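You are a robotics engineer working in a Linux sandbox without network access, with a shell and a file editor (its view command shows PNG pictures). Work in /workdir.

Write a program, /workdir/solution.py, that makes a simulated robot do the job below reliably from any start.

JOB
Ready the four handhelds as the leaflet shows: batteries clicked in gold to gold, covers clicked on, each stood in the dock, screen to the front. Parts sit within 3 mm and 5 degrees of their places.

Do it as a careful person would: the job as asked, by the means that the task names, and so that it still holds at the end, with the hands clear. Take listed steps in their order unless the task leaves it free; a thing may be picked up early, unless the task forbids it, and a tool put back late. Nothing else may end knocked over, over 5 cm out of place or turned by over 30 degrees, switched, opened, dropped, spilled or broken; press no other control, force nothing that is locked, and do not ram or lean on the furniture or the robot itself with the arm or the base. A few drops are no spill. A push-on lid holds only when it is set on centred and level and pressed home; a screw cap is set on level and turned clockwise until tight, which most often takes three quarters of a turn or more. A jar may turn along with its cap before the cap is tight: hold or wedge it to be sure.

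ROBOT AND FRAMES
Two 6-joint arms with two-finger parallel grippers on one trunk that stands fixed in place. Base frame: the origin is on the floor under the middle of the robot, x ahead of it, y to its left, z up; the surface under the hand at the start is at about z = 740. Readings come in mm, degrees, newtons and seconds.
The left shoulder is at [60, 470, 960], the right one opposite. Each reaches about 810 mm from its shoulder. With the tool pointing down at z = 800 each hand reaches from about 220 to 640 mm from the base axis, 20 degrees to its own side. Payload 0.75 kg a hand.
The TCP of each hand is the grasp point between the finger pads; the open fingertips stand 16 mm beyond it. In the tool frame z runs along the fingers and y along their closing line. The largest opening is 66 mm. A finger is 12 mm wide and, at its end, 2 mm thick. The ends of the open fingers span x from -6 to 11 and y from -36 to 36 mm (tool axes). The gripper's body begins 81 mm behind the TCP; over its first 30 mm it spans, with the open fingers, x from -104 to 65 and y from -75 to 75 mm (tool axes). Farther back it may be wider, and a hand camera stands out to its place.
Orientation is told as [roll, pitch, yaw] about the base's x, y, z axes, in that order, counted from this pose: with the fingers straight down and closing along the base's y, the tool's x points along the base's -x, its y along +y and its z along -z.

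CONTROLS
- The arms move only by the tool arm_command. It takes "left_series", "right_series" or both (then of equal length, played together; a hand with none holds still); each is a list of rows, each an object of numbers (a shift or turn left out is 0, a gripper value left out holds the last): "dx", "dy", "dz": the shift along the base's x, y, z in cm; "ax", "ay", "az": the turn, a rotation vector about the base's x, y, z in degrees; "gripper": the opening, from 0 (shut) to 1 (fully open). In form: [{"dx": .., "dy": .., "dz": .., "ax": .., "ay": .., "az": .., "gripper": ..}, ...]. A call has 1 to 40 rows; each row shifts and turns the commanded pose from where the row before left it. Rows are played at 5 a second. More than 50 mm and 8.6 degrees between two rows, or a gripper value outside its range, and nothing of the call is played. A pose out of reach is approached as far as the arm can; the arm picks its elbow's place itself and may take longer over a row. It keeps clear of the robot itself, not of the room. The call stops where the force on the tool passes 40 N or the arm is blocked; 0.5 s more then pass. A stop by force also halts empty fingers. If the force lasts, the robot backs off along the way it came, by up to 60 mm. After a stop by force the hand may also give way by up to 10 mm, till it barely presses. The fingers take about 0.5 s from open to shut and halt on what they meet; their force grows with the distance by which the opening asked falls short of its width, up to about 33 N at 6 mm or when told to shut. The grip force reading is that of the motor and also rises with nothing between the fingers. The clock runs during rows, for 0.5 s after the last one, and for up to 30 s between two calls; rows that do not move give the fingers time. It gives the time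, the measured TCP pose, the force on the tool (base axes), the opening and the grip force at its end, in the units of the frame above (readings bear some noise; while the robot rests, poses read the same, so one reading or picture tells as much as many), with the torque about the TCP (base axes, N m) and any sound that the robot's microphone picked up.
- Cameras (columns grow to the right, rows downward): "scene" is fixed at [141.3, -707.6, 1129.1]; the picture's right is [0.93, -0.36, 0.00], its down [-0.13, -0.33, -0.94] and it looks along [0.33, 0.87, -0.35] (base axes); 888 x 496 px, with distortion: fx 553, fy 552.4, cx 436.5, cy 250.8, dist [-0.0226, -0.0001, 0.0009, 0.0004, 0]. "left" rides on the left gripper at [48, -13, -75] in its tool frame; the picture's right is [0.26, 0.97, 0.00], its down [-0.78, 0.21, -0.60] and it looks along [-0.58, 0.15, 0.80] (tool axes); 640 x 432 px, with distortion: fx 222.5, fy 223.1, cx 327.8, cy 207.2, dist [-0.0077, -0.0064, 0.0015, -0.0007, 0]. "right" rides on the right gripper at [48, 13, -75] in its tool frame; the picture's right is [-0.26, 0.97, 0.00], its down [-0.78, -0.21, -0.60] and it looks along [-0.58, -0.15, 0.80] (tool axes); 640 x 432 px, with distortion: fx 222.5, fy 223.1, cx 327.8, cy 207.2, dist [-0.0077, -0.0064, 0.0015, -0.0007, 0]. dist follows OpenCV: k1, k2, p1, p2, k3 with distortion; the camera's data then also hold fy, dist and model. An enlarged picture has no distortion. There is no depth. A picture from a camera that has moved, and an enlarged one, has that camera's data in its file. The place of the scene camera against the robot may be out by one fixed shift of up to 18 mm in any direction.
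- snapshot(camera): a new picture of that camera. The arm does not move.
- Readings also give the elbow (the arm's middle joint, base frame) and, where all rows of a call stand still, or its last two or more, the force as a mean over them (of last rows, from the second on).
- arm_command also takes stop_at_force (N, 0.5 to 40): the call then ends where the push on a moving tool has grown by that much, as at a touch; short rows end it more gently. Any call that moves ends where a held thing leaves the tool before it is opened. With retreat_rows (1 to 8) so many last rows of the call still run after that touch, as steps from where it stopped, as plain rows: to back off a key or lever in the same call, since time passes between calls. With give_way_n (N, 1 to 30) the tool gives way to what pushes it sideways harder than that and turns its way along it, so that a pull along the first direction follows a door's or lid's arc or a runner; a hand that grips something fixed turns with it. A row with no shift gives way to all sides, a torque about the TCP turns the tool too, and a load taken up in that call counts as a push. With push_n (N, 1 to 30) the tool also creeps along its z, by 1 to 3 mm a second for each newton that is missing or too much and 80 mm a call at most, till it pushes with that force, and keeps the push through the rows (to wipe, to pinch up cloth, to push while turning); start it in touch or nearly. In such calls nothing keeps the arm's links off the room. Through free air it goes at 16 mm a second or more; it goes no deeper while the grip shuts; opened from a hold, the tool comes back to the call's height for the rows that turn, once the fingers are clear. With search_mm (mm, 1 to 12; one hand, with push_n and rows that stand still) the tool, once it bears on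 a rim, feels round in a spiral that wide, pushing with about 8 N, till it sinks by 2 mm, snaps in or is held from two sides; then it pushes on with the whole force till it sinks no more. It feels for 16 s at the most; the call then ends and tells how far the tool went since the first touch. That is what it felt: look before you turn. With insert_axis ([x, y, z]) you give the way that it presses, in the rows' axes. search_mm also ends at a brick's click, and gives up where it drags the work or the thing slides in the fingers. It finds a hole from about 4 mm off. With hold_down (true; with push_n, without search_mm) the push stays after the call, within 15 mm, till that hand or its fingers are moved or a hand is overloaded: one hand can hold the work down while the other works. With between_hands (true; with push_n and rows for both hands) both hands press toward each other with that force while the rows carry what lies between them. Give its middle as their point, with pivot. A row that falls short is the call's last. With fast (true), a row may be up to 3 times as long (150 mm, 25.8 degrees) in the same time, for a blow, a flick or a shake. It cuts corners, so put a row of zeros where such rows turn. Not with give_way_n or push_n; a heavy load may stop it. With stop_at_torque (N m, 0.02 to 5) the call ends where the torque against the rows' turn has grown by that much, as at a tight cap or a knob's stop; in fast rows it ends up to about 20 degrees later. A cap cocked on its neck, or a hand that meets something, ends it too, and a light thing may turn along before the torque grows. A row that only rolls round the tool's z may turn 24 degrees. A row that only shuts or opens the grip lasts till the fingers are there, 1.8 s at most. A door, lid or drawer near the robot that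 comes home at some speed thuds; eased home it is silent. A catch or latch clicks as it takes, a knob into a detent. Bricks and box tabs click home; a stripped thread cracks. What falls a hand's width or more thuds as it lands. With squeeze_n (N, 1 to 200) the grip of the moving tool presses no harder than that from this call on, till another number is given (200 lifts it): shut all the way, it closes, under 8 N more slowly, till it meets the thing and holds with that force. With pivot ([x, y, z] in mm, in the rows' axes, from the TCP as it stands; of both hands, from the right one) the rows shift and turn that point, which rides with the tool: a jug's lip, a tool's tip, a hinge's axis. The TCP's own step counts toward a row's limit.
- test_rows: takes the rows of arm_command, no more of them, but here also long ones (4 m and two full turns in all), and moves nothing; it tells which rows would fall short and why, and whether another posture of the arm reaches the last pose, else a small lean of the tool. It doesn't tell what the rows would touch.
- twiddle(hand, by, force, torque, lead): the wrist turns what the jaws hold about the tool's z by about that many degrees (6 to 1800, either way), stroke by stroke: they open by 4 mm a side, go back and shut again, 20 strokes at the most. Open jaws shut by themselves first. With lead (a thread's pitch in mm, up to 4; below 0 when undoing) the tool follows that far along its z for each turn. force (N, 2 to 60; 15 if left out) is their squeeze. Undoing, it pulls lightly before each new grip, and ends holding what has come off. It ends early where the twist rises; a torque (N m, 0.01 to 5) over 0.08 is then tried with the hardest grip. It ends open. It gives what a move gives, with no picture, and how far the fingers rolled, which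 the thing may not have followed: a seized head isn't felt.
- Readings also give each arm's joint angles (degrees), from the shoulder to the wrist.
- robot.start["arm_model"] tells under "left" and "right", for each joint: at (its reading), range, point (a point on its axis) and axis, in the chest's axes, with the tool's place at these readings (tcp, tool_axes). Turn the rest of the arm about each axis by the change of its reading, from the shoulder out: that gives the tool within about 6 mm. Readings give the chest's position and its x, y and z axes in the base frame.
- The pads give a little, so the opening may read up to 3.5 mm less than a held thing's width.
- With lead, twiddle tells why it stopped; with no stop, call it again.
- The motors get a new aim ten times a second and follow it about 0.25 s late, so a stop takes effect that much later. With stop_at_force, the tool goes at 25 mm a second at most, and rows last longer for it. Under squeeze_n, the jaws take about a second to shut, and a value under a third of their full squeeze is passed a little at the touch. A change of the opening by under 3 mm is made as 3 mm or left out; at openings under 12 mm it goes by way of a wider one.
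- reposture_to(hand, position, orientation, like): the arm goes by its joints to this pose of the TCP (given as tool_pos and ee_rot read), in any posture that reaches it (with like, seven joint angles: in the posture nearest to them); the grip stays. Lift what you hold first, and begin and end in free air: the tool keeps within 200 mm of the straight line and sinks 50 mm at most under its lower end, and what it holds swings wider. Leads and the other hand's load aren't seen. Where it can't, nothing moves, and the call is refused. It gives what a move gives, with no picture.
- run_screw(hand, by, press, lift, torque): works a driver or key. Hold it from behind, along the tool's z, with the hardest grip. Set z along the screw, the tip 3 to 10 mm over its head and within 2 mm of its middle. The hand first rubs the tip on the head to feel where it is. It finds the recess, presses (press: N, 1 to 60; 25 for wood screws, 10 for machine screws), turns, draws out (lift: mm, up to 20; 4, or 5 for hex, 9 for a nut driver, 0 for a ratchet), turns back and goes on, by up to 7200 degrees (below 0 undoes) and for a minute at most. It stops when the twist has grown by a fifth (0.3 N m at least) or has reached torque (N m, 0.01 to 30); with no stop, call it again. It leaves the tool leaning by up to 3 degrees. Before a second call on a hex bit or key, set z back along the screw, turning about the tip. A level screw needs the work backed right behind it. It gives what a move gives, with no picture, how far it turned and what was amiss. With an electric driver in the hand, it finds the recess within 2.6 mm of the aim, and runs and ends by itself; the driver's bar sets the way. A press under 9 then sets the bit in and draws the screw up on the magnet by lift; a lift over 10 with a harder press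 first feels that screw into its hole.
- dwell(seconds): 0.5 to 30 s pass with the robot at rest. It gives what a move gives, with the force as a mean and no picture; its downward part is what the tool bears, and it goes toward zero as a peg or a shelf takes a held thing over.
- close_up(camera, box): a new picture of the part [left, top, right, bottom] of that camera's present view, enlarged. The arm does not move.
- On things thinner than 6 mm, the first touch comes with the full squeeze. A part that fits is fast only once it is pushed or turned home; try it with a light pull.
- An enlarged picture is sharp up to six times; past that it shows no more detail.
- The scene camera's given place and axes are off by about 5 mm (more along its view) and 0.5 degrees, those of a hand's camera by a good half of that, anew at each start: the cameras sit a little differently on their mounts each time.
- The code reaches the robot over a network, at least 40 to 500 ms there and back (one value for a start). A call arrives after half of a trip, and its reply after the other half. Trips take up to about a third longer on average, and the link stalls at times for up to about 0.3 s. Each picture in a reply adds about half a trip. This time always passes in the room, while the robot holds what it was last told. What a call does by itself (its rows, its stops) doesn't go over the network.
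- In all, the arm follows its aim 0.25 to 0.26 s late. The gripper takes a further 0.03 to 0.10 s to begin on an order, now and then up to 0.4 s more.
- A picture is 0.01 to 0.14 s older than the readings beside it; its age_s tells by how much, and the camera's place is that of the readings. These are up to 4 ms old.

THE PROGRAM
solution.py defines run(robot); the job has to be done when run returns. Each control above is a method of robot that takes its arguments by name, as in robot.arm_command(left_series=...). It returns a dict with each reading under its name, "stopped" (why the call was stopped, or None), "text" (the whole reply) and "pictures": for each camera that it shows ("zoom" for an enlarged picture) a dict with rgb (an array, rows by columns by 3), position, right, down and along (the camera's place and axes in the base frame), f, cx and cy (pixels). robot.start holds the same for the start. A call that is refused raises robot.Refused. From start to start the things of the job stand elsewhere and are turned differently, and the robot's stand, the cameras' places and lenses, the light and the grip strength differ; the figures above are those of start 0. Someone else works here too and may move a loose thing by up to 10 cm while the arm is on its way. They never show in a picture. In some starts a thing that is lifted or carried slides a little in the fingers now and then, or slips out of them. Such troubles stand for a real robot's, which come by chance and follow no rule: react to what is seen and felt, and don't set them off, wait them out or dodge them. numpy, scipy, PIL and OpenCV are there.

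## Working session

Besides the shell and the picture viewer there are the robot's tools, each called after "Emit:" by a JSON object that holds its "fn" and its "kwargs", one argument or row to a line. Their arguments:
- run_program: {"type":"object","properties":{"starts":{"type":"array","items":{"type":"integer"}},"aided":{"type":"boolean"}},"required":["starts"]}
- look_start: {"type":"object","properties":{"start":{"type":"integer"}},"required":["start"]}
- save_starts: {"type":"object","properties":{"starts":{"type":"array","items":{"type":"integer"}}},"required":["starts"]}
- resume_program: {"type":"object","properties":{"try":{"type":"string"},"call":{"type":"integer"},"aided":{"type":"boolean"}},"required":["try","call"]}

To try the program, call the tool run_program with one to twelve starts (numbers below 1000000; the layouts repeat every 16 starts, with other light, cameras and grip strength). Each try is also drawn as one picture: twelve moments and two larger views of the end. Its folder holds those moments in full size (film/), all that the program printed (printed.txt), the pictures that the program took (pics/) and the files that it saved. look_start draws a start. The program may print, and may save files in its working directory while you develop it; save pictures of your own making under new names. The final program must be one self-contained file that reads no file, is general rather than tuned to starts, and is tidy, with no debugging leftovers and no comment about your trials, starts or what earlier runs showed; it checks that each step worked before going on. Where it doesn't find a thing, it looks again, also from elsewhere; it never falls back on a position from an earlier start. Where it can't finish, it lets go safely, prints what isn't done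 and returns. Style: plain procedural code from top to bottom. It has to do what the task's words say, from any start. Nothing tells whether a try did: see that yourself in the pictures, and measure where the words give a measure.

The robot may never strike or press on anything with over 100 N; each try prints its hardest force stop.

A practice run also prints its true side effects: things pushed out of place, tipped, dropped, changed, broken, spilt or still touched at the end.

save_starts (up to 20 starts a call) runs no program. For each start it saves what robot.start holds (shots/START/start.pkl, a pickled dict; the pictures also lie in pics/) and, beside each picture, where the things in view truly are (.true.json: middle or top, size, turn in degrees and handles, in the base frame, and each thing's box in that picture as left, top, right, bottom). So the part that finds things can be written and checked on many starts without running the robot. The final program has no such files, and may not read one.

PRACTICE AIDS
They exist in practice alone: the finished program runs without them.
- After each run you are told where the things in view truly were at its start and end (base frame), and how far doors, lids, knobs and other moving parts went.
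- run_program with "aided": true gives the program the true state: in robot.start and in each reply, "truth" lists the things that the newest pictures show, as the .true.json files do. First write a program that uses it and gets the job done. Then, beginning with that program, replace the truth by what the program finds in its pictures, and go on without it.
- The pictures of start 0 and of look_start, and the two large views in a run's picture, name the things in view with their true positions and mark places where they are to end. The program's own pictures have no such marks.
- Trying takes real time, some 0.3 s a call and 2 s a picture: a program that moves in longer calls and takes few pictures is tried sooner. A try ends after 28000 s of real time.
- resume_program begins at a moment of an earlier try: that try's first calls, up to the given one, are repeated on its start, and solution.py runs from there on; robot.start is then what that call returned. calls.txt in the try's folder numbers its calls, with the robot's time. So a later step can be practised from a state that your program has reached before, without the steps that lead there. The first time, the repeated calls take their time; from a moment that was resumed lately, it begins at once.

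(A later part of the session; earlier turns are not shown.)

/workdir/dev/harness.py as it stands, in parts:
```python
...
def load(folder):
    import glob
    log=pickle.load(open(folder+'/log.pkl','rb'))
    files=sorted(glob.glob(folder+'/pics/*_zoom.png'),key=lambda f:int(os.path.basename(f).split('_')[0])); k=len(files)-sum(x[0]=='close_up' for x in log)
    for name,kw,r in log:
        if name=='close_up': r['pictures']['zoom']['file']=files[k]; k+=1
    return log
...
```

View /workdir/dev/ends_066.png

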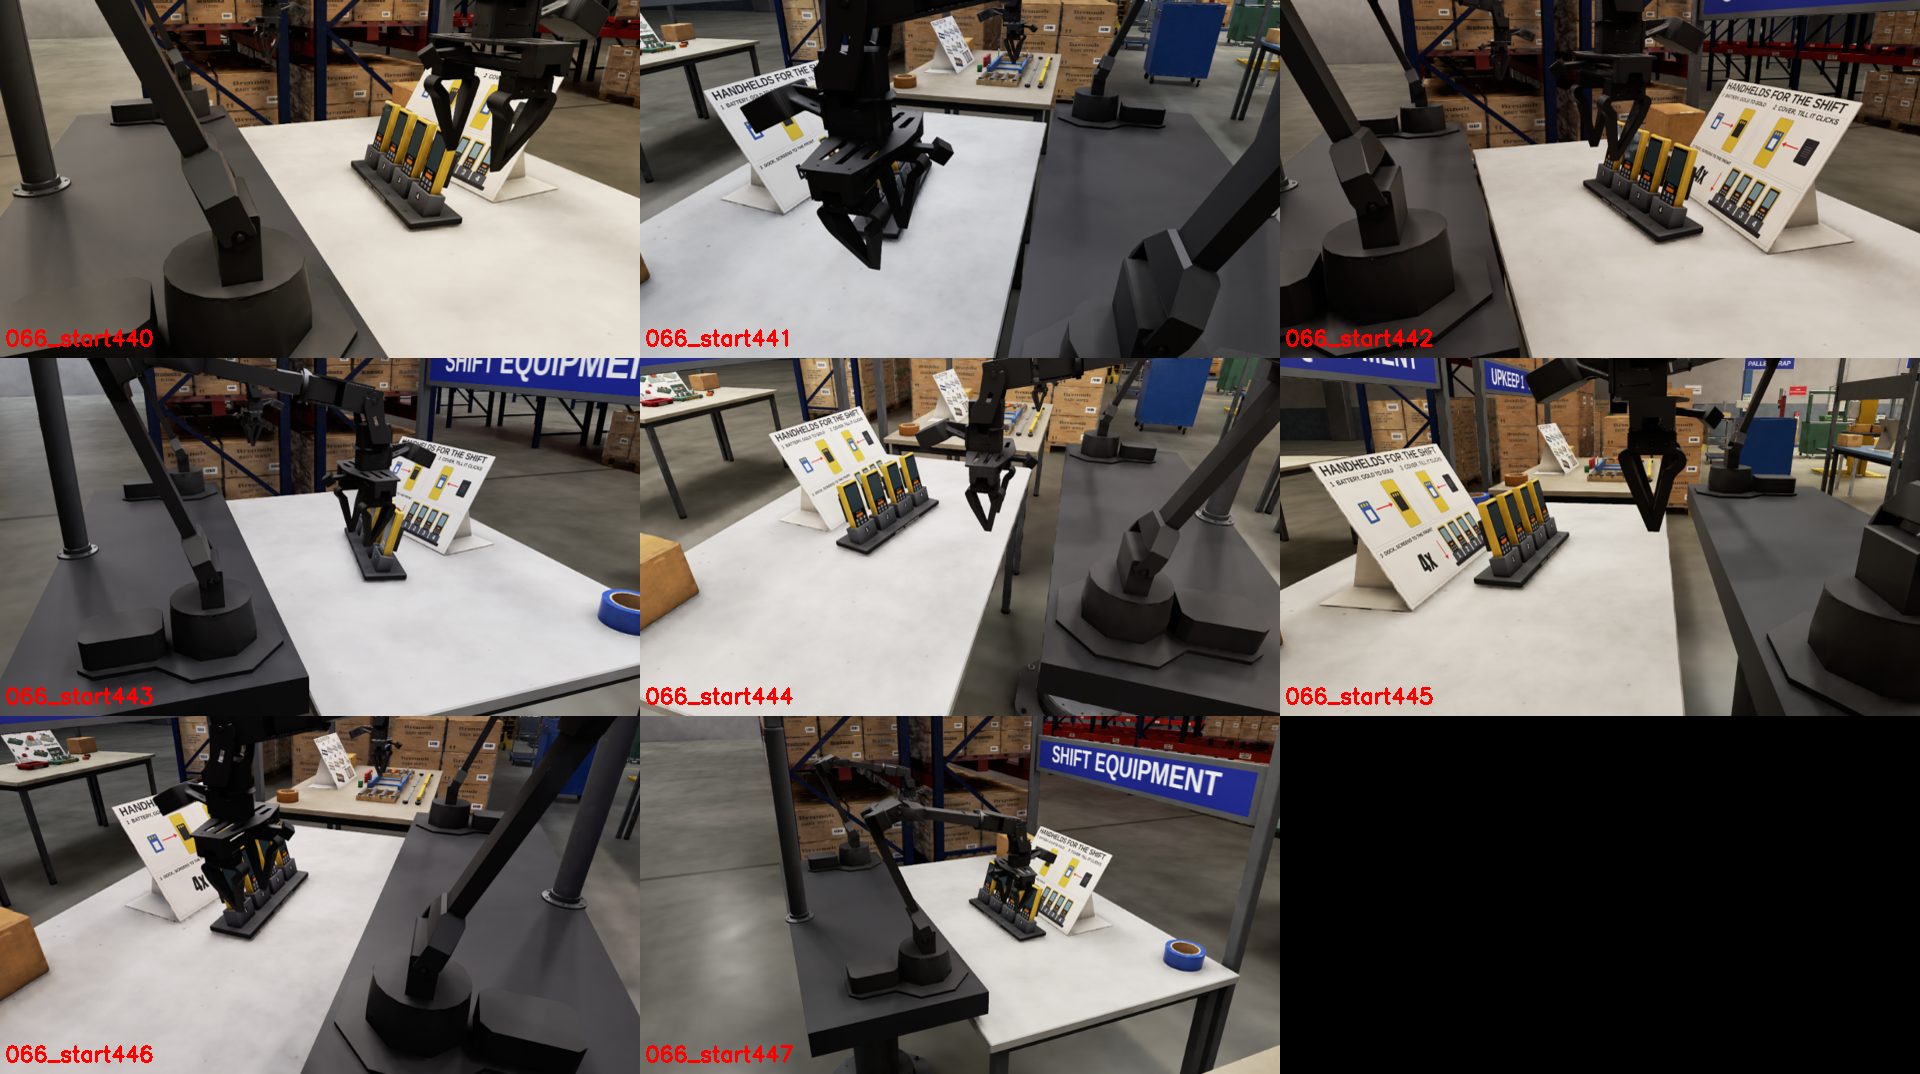

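View /workdir/dev/last_066_start441.png

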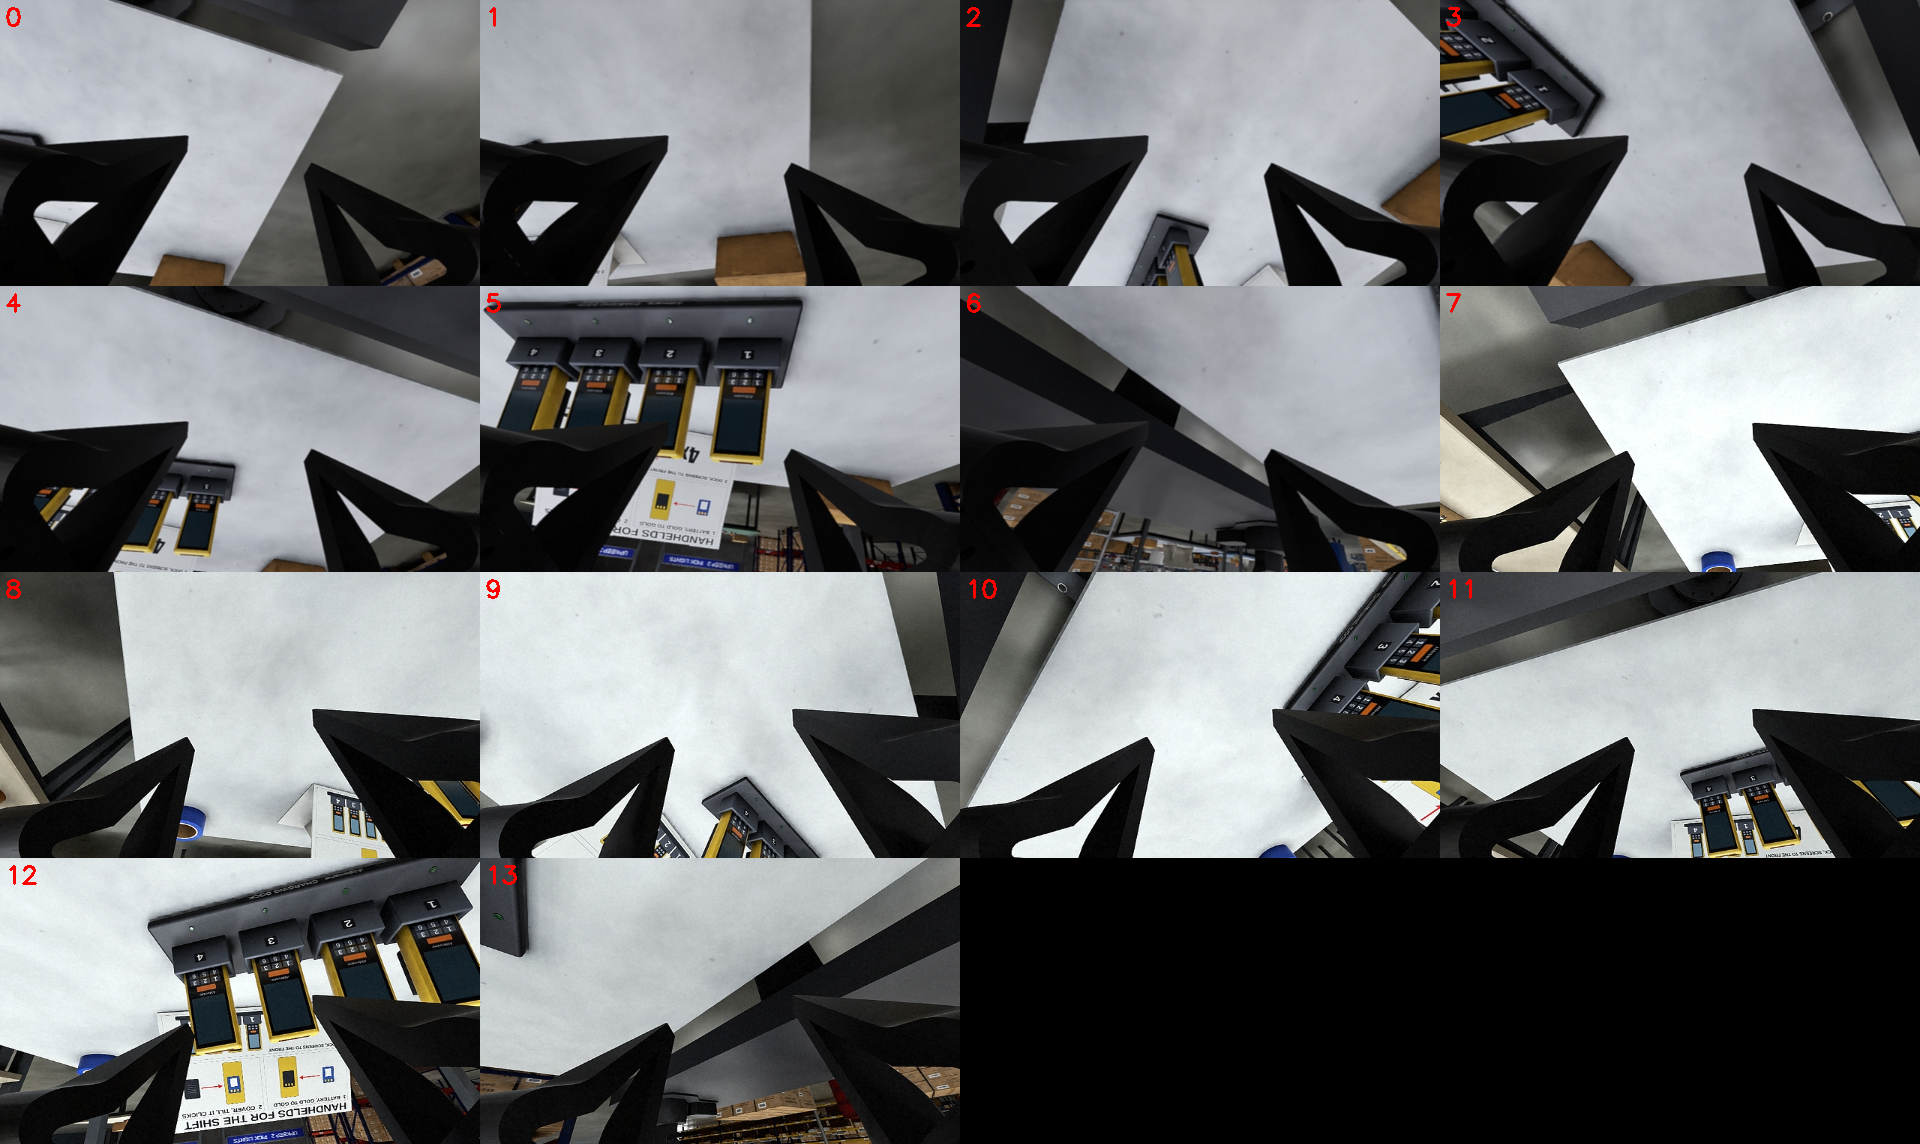

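View /workdir/dev/last_066_start445.png

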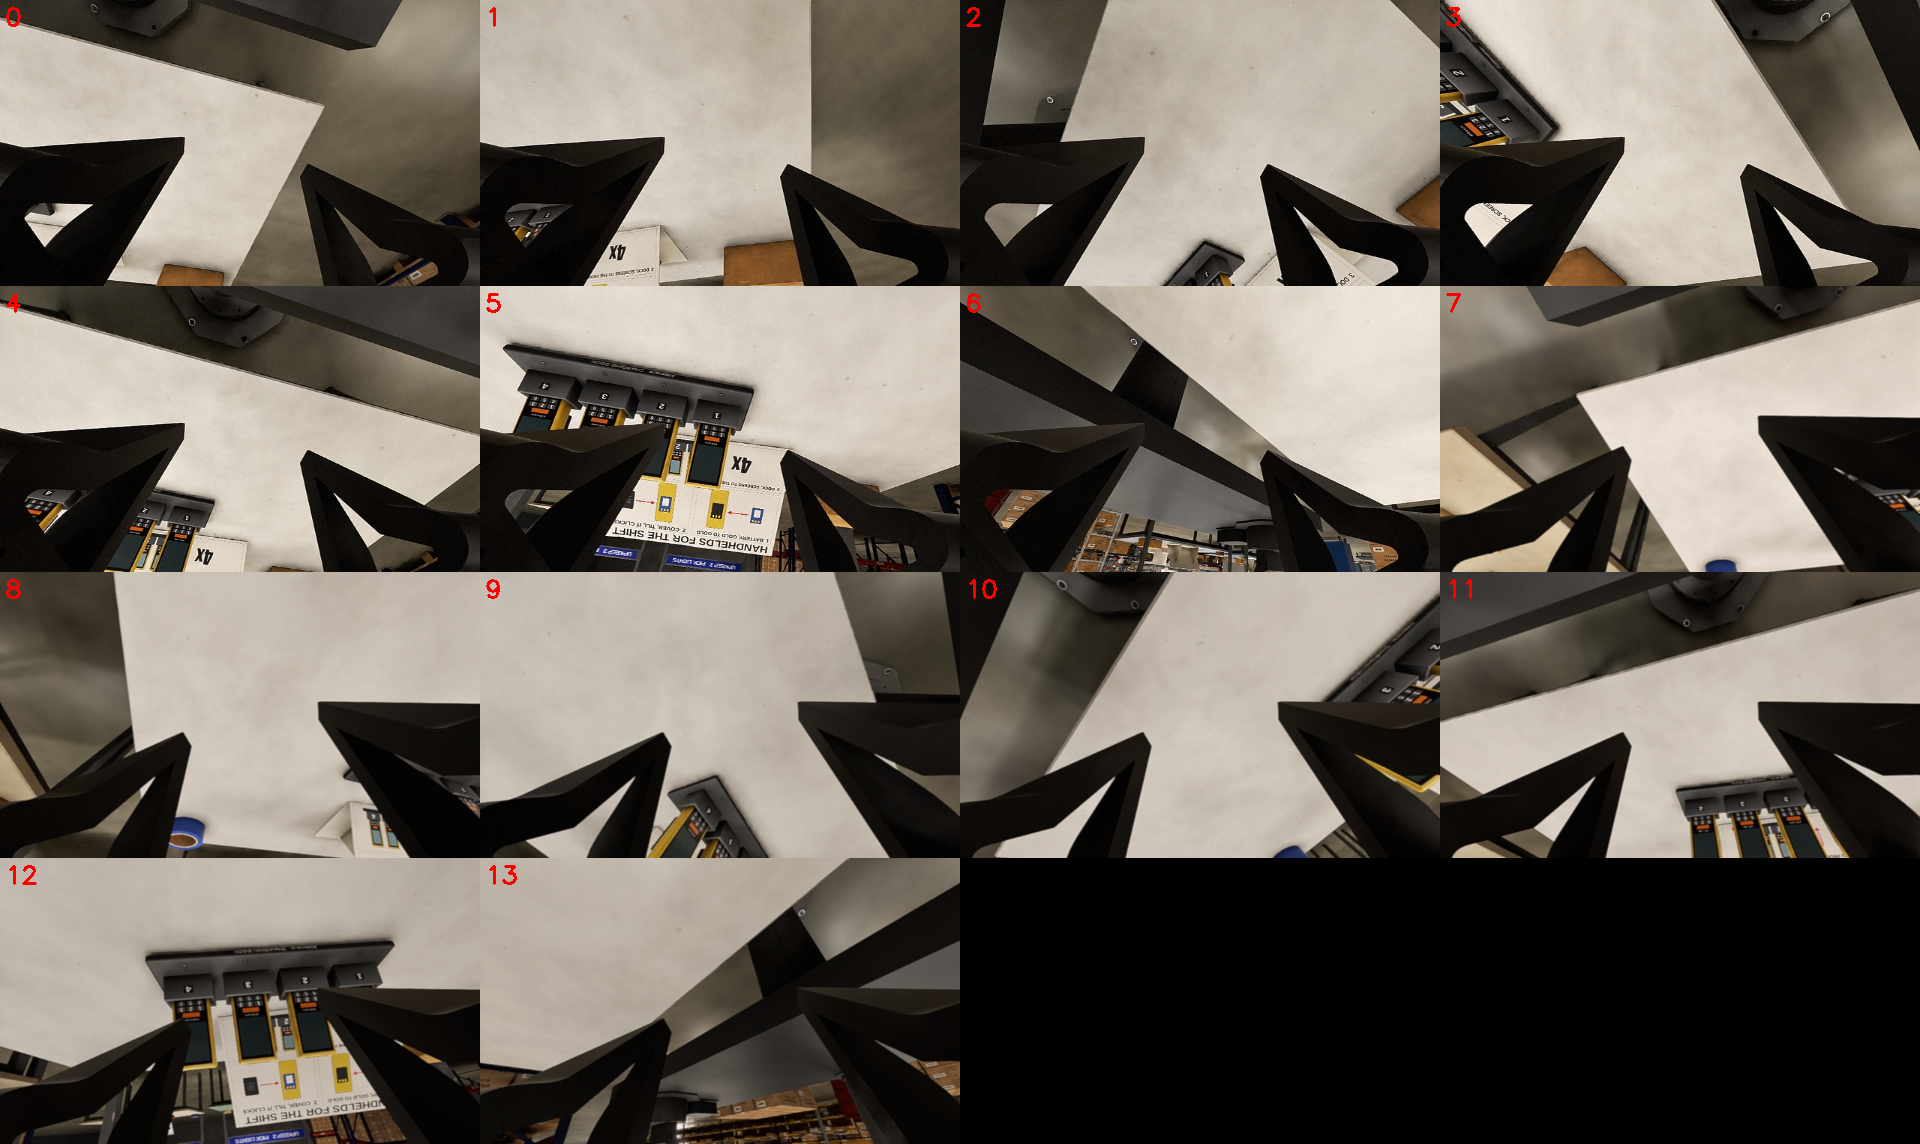

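View /workdir/dev/last_066_start447.png

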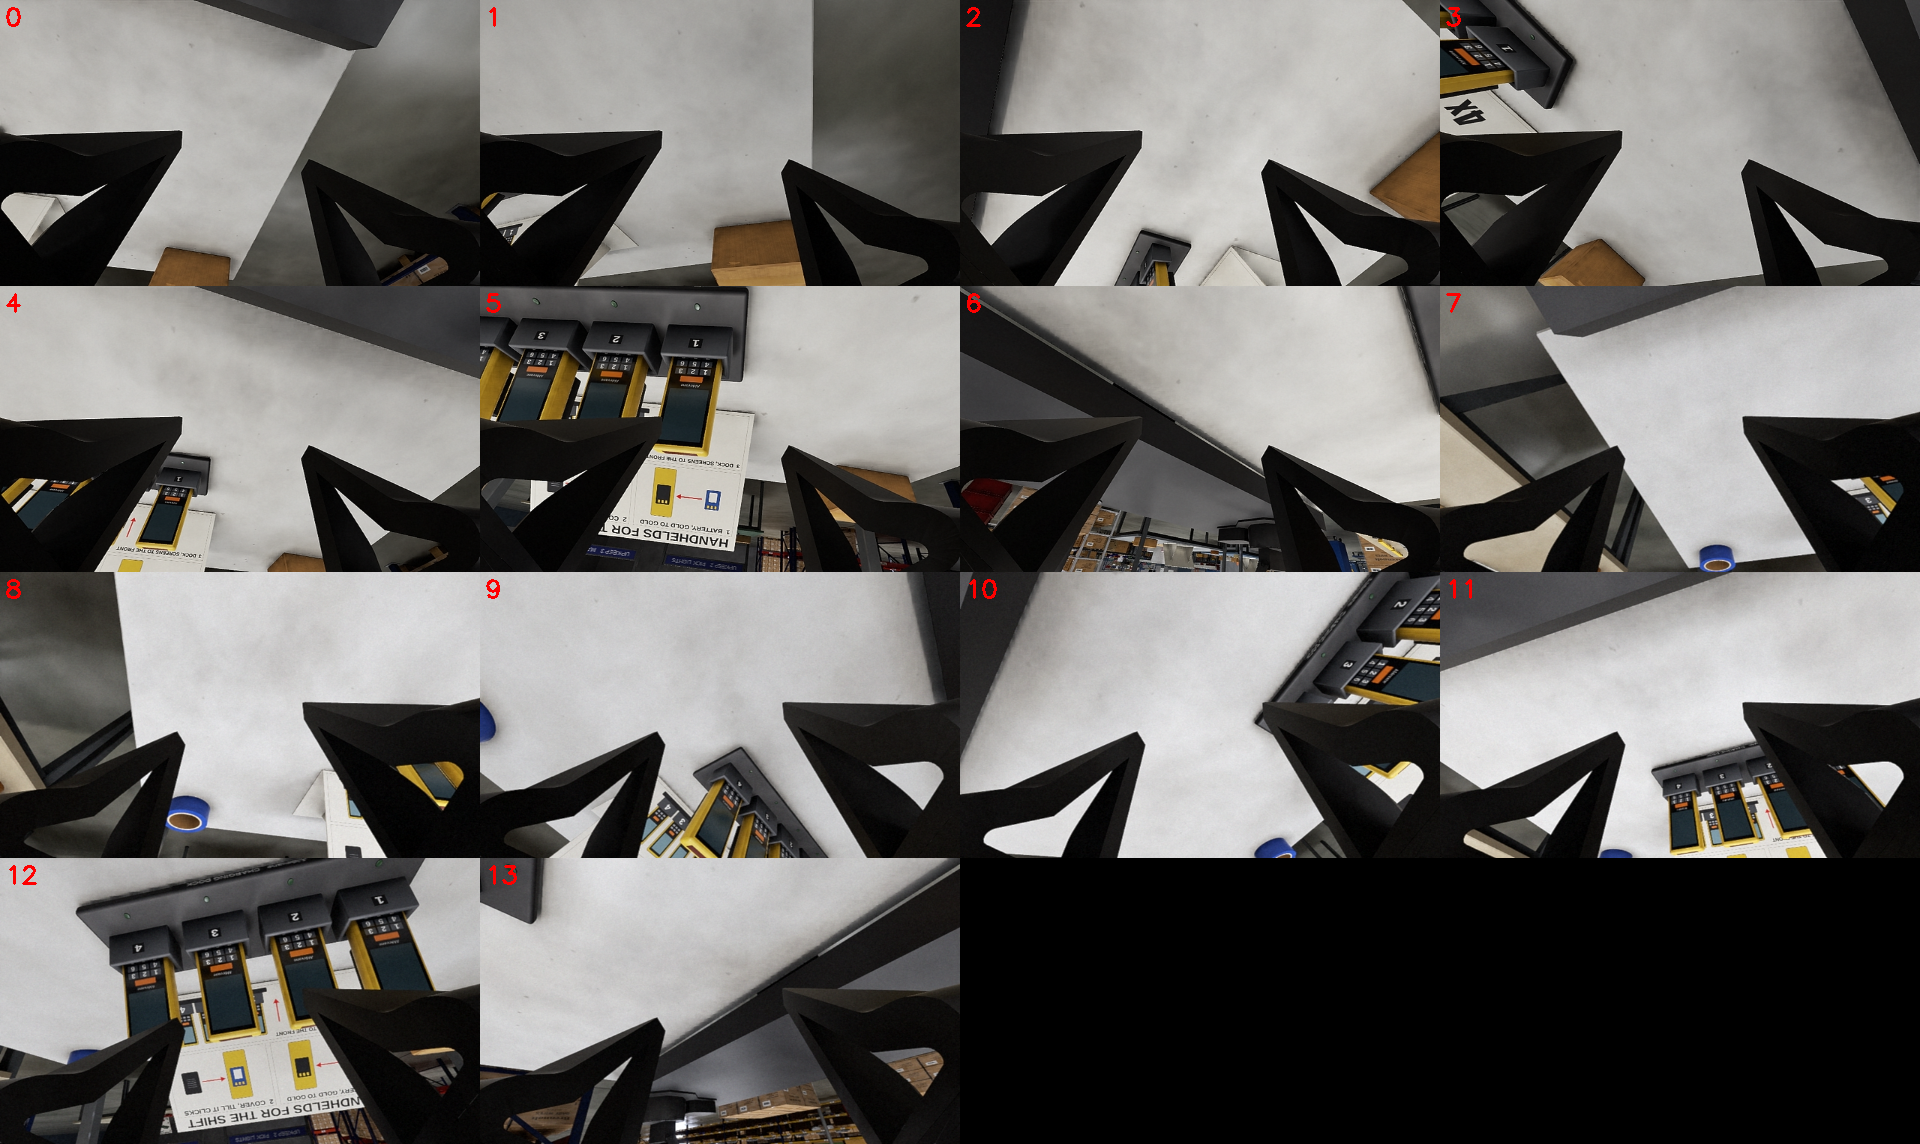

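```bash
cd /workdir && cat dev/span.py; for s in 440 442 446; do echo == $s; python3 - <<EOF
import re
L=[l.split() for l in open('runs/066_start$s/calls.txt')]
# surveys show as runs of reposture_to calls
ts=[float(l[1]) for l in L if l[3]=='reposture_to']
g=[];
for t in ts:
    if g and t-g[-1][-1]<14: g[-1].append(t)
    else: g.append([t])
print([(x[0],x[-1],len(x)) for x in g if len(x)>8])
EOF
done; grep -n -i "left the tool\|stopp" runs/065_start43[568]/calls.txt | head; cat runs/066_start440/pics/$(ls runs/066_start440/pics | sort -n | sed -n 11p)
```

```text
"""close-ups of a try between two times: span.py folder t0 t1"""
import sys,glob,os,cv2,numpy as np
f=sys.argv[1]; t0,t1=map(float,sys.argv[2:4]); W=int(sys.argv[4]) if len(sys.argv)>4 else 380; C=1920//W
fs=sorted(glob.glob('/workdir/runs/%s/pics/*_zoom.png'%f),key=lambda f:int(os.path.basename(f).split('_')[0]))
cs=[l.split() for l in open('/workdir/runs/%s/calls.txt'%f) if 'close_up' in l]
ims=[]
for c,x in zip(cs[-len(fs):],fs):
    if t0<=float(c[1])<=t1:
        im=cv2.resize(cv2.imread(x),(W,W*432//640),interpolation=cv2.INTER_AREA); cv2.putText(im,'#%s %ss'%(c[0],c[1]),(5,20),0,0.6,(0,0,255),2); ims.append(im)
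while len(ims)%C: ims.append(0*ims[0])
cv2.imwrite('/workdir/dev/span.png',np.vstack([np.hstack(ims[i:i+C]) for i in range(0,len(ims),C)])); print(len(ims))
== 440
[]
== 442
[]
== 446
[]
{"position": [406.0, 354.8, 1055.0], "right": [0.8649, 0.4978, 0.0647], "down": [0.4409, -0.8148, 0.3764], "along": [0.2401, -0.297, -0.9242], "f": 256.2, "cx": 329.8, "cy": 285.0, "age_s": 0.046}
```

```bash
cd /workdir && cat src/4_survey.py
```

```text
# ---------------------------------------------------------------- looking the table over

SURVEY_BOX = [60, 0, 580, 310]

# Where the left hand looks from, as x, y, z, roll, pitch and yaw; the right one mirrors it.
SURVEY = [(270, 500, 1000, 0, 0, 0), (450, 500, 990, 0, 0, -30), (430, 330, 970, 0, 15, -75),
          (300, 300, 930, -20, 0, 35), (270, 130, 980, 0, 0, 0), (430, 110, 960, 0, -30, -10),
          (330, 40, 930, 0, -25, -150)]
SECOND_SURVEY = [(360, 620, 960, 0, 0, 20), (540, 540, 960, 0, -25, 0), (540, 300, 980, 0, -35, 0),
                 (420, 220, 930, 0, 0, 90), (340, 90, 900, 0, 0, 0), (360, 200, 910, 0, 0, -100),
                 (350, 420, 910, 0, 0, -140)]

COUNT = 4
CLEAR, FAINT = 150, 35      # the evidence for a thing that no single view shows well: as a rule, and for one in a pile
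SMALL = ["handheld"] + PARTS
LEVEL = spread_of(7, 7, 2, 0.7, 0.7, 6)
UNTRIED = spread_of(6, 6, 10, 2.5, 2.5, 6)
ANYHOW = spread_of(14, 14, 14, 25, 30, 25)
ROUGHLY = spread_of(4, 4, 5, 8, 12, 7)
ENDS = [frame(), HALF_TURN]
TURNS = ENDS + [OVER @ end for end in ENDS]
SIDES = [frame(), frame(pitch=90), frame(roll=90)]
AS_FOUND = spread_of(3, 3, 2, 0.5, 0.5, 1.5)
AS_LEFT = spread_of(4, 4, 4, 1.5, 1.5, 1.5)


def take_views(robot, poses):
    views = []
    for hand, s in SIDE.items():
        park(robot, OTHER[hand])
        set_grip(robot, hand, OPEN)
        for x, y, z, roll, pitch, yaw in poses:
            tool = frame(x, s * y, z, s * roll, pitch, s * yaw) @ DOWN
            while clearance(apply(tool, hand_points(OPEN)), obstacles()) < 30:
                tool = raised(tool, 15)
            travel(robot, hand, tool)
            views.append(look(robot, hand, SURVEY_BOX))
    return views


def lacking():
    """What has to be somewhere but is not found, each as a kind and the parts that it has."""
    wanted = ([("dock", [])] + [("handheld", [part for part in PARTS if k < CLICKED.count(part)]) for k in range(COUNT)]
              + [(part, []) for part in PARTS for _ in range(CLICKED.count(part), COUNT)])
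    for thing in THINGS:
        wanted.remove((thing["kind"], thing["parts"]))
    return wanted


def is_flat(thing):
    level = flat(thing, thing["pose"])
    return distance(thing["pose"], level) < 5 and angle(thing["pose"], level) < 8


def worth(fit):
    return fit["merit"] * fit["good"]


def sighting_of(view, thing, fit):
    return {"thing": thing, "local": inv(view["camera"]) @ fit["pose"], "info": fit["info"], "merit": fit["merit"]}


def sightings_in(view, kind, spread):
    """The things of the kind that this view alone shows lying on the table."""
    turns = ENDS[:1] if kind == "cover" else ENDS
    for guess in candidates(view, kind, TABLE + SIZE[kind][2], [COLOUR[kind]]):
        fit = max((search(view, new_thing(kind, guess), spread, turn) for turn in turns), key=worth)
        if fit["good"]:
            yield sighting_of(view, new_thing(kind, flat(new_thing(kind, guess), fit["pose"])), fit)


def sight_small_things(views, spread):
    THINGS.clear()
    for view in views:
        start_sketch(view)
        view["sightings"] = [sighting for kind in SMALL for sighting in sightings_in(view, kind, spread)]


def gather(views, radius):
    """Makes one thing of the sightings that lie within the radius of a better one."""
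    THINGS.clear()
    for view, sighting in sorted([(v, s) for v in views for s in v["sightings"]], key=lambda pair: -pair[1]["merit"]):
        kind = sighting["thing"]["kind"]
        seen = flat(sighting["thing"], view["camera"] @ sighting["local"])
        near = [thing for thing in things(kind) if distance(thing["pose"], seen) < radius]
        if not near:
            THINGS.append(new_thing(kind, seen))
        sighting["thing"] = (near or THINGS[-1:])[0]
        if angle(sighting["thing"]["pose"], seen) > 90:
            sighting["local"] = sighting["local"] @ HALF_TURN


def calibrate_roughly(views):
    """A first calibration of the arms, by the small things that show in several views."""
    for hand in SIDE:
        calibrate_mount(hand, [view for view in views if view["hand"] == hand])
    for view in views:
        update_view(view)
    sight_small_things(views, UNTRIED)
    for radius in (0, 35, 25):
        gather(views, radius)
        calibrate_arms(views)


def try_out(views, thing):
    """Fits the thing's edges in all views; one that lies flat is placed by the best of them."""
    if not is_flat(thing):
        return thing, [locate([view], thing, thing["pose"], AS_LEFT) for view in views]
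    fits = [locate([view], thing, flat(thing, thing["pose"]), AS_FOUND) for view in views]
    return dict(thing, pose=flat(thing, max(fits, key=worth)["pose"])), fits


def evidence(trial):
    """The merit of all its fits. A part's underside counts for less: it has so few edges that it fits either face."""
    thing, fits = trial
    return sum(fit["merit"] for fit in fits) * (0.35 if thing["kind"] in PARTS and thing["pose"][2, 2] < 0 else 1)


def agreement(views, thing, fits):
    """To what share the views bear out the colours that the thing would add to their sketches."""
    skin, poses = skin_of(thing), [(fit if fit["count"] else thing)["pose"] for fit in fits]
    gain, change = sum(gains([view], skin, at[None]) for view, at in zip(views, poses))
    return gain[0] / (change[0] + 1e-9)


def has_room(thing):
    return (all(distance(thing["pose"], place) > 10 for place in other_places(thing))
            and sunk(box_points(frame(), SIZE[thing["kind"]] - 2, 10), thing["pose"][None])[0] < 0.6)


def accept(views, supposed, bar=None):
    """Keeps the lacking things among the supposed ones whose edges and colours show best; tells whether any was kept.

    Where no bar is set for the evidence, the things are expected, and colours that agree well make up for faint edges.
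    """
    count = len(THINGS)
    for thing, fits in sorted([try_out(views, thing) for thing in supposed], key=evidence, reverse=True):
        if (thing["kind"], thing["parts"]) not in lacking() or not has_room(thing):
            continue
        colours = agreement(views, thing, fits)
        needed = bar or (FAINT if colours > 0.8 else CLEAR)
        shown = max(map(worth, fits)) > 20 or evidence((thing, fits)) > needed
        if colours > 0.4 and (shown or thing["slot"] is not None):
            THINGS.append(thing)
            for view, fit in zip(views, fits):
                sketch(view, thing)
                view["sightings"] += [sighting_of(view, thing, fit)] if fit["good"] else []
    return len(THINGS) > count


def showing(views, skin, poses):
    return [view for view in views if gains([view], skin, poses)[1].any()]


def sunk(points, poses):
    """For each of the poses, the share of the points that it puts into the table or a known thing."""
    placed = points @ poses[:, :3, :3].swapaxes(1, 2) + poses[:, None, :3, 3]
    inside = placed[..., 2] < TABLE - 1
    for at, size in obstacles():
        inside |= (np.abs(apply(inv(at), placed)) < size / 2 - 1.5).all(2)
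    return inside.mean(1)


def climb(views, skin, poses):
    """Tries poses around these, in narrowing rounds, for the one that accounts for most of the views."""
    views = showing(views, skin, poses)
    for scale in (1, 0.7, 0.45, 0.3, 0.15, 0.08):
        for steps in ([nudged(frame(), step * ANYHOW * scale) for step in SCATTER[:70]], TURNS):
            poses = (poses[:, None] @ np.array(steps)).reshape(-1, 4, 4)
            merit = gains(views, skin, poses)[0] * np.exp(-3 * sunk(skin[0][::4], poses))
            poses = poses[np.argsort(-merit)[:10]]
    return poses[0]


def support_of(thing):
    """What the thing lies or leans on, unless that is the table alone."""
    points = box_points(thing["pose"], SIZE[thing["kind"]], 8)
    gaps = [(gap_between(points, boxes_of(other)), other) for other in THINGS if other is not thing]
    return None if is_flat(thing) else min([(6, None)] + gaps, key=lambda pair: pair[0])[1]


def stands_at(handheld, place, height=0.0):
    """Whether the handheld is at this place of the dock, or up to so much above it."""
    place = things("dock")[0]["pose"] @ place
    above = np.clip(apply(inv(place), handheld["pose"][:3, 3])[1], 0, height)
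    return distance(handheld["pose"], place @ frame(0, above)) < 5 and angle(handheld["pose"], place) < 6


def hunt(views, kind, parts, bar):
    """Looks for one more thing of the kind, however it may lie."""
    thing = new_thing(kind, frame(), parts)
    skin = skin_of(thing)
    colours = [colour for colour in set(skin[2]) if colour != LIGHT]
    guesses = [guess for view in views for lift in (0, 25, 70)
               for guess in candidates(view, kind, TABLE + SIZE[kind][2] + lift, colours)
               if not lift or gap_between(guess[None, :3, 3], obstacles()[1:]) < SIZE[kind][1] / 2]
    guesses += [base["pose"] @ slot @ LEAN for base in things("dock") for slot in SLOTS if parts == PARTS]
    seeds = [np.array([guess @ side @ turn for side in SIDES for turn in TURNS])
             for guess in guesses if not GROUND or inset(guess) > -110]
    seeds.sort(key=lambda poses: -gains(views, skin, poses)[0].max())
    found = []
    for poses in seeds:
        if len(found) < 4 and all(distance(poses[0], place) > 30 for pair in found for place in pair):
            found.append((poses[0], climb(views, skin, poses)))
    ways = []
    for _, at in found:
        gain, near = gains(views, skin, at @ np.array(TURNS))[0], showing(views, skin, at[None])
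        ways += [dict(thing, pose=locate(near, thing, at @ turn, ROUGHLY)["pose"])
                 for turn, own in zip(TURNS, gain) if own > 0.75 * gain.max()]
    ways = [dict(way, on=support_of(way)) for way in ways]
    accept(views, [way for way in ways if way["on"] or clearance(apply(way["pose"], skin[0]), []) < 6], bar)


def find_things(views, expected, bars):
    """Looks for each thing where it is expected, then anywhere. One that is found may explain what hid another."""
    THINGS.clear()
    for view in views:
        start_sketch(view)
        view["sightings"] = []
    if not accept(views, [thing for thing in expected if thing["kind"] == "dock"]):
        accept(views, [sighting["thing"] for view in views for spread in (LEVEL, 2 * LEVEL)
                       for sighting in sightings_in(view, "dock", spread)])
    for bar in bars:
        for kind in SMALL:
            accept(views, [thing for thing in expected if thing["kind"] == kind])
        for view in views:
            sketch_floor(view)
        for kind, parts in lacking():
            if kind != "dock":
                hunt(views, kind, parts, bar)
        if not lacking():
            break
    for thing in THINGS:
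        thing["on"] = support_of(thing)
    for handheld, _, slot in product(undocked(), things("dock"), range(len(SLOTS))):
        if stands_at(handheld, SLOTS[slot] @ LEAN):
            handheld["slot"] = slot


def survey(robot):
    """Finds all things afresh, from further places too if one is lacking."""
    first, views = not GROUND, []
    expected = [thing for thing in THINGS if is_flat(thing) or thing["slot"] is not None]
    for poses, bars in ((SURVEY, [CLEAR, CLEAR]), (SECOND_SURVEY, [CLEAR, CLEAR, FAINT])):
        views += take_views(robot, poses)
        if first:
            calibrate_roughly(views)
            sight_small_things(views, LEVEL)
            expected = [sighting["thing"] for view in views for sighting in view["sightings"]]
        find_things(views, expected, bars)
        if not lacking():
            break
    if first:
        calibrate_arms(views)
        GROUND.extend(point[:2] for thing in THINGS for point in box_points(*boxes_of(thing)[0], 1000))
```

```bash
cd /workdir && cat > dev/before.py <<'EOF'
"""the close-ups right before each later survey of the tries: before.py folder..."""
import sys,glob,os,json,cv2,numpy as np
rows=[]
for f in sys.argv[1:]:
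    fs=sorted(glob.glob('/workdir/runs/%s/pics/*_zoom.png'%f),key=lambda f:int(os.path.basename(f).split('_')[0]))
    cs=[l.split() for l in open('/workdir/runs/%s/calls.txt'%f) if 'close_up' in l][-len(fs):]
    js=[json.load(open(x[:-4]+'.json')) for x in fs]
    sv=[abs(j['f']-js[0]['f'])<12 and abs(j['cy']-js[0]['cy'])<25 and cv2.imread(x).shape==cv2.imread(fs[0]).shape for j,x in zip(js,fs)]
    st=[i for i in range(1,len(fs)-5) if all(sv[i:i+5]) and not sv[i-1]]
    print(f,[cs[i][1] for i in st])
    for i in st[:-1]:
        r=[]
        for k in range(i-5,i):
            im=cv2.resize(cv2.imread(fs[k]),(380,256),interpolation=cv2.INTER_AREA); cv2.putText(im,'%s #%s %ss'%(f[-3:],cs[k][0],cs[k][1]),(5,20),0,0.6,(0,0,255),2); r.append(im)
        rows.append(np.hstack(r))
cv2.imwrite('/workdir/dev/before.png',np.vstack(rows))
EOF
python3 dev/before.py 066_start440 066_start442 066_start446 065_start435 065_start436 065_start438
```

```text
066_start440 ['470.4', '1417.7']
066_start442 ['571.9', '1383.3']
066_start446 ['485.1', '1260.3']
065_start435 ['159.3', '1495.4']
065_start436 ['1005.2', '1183.9']
065_start438 ['129.0', '1117.6']
```

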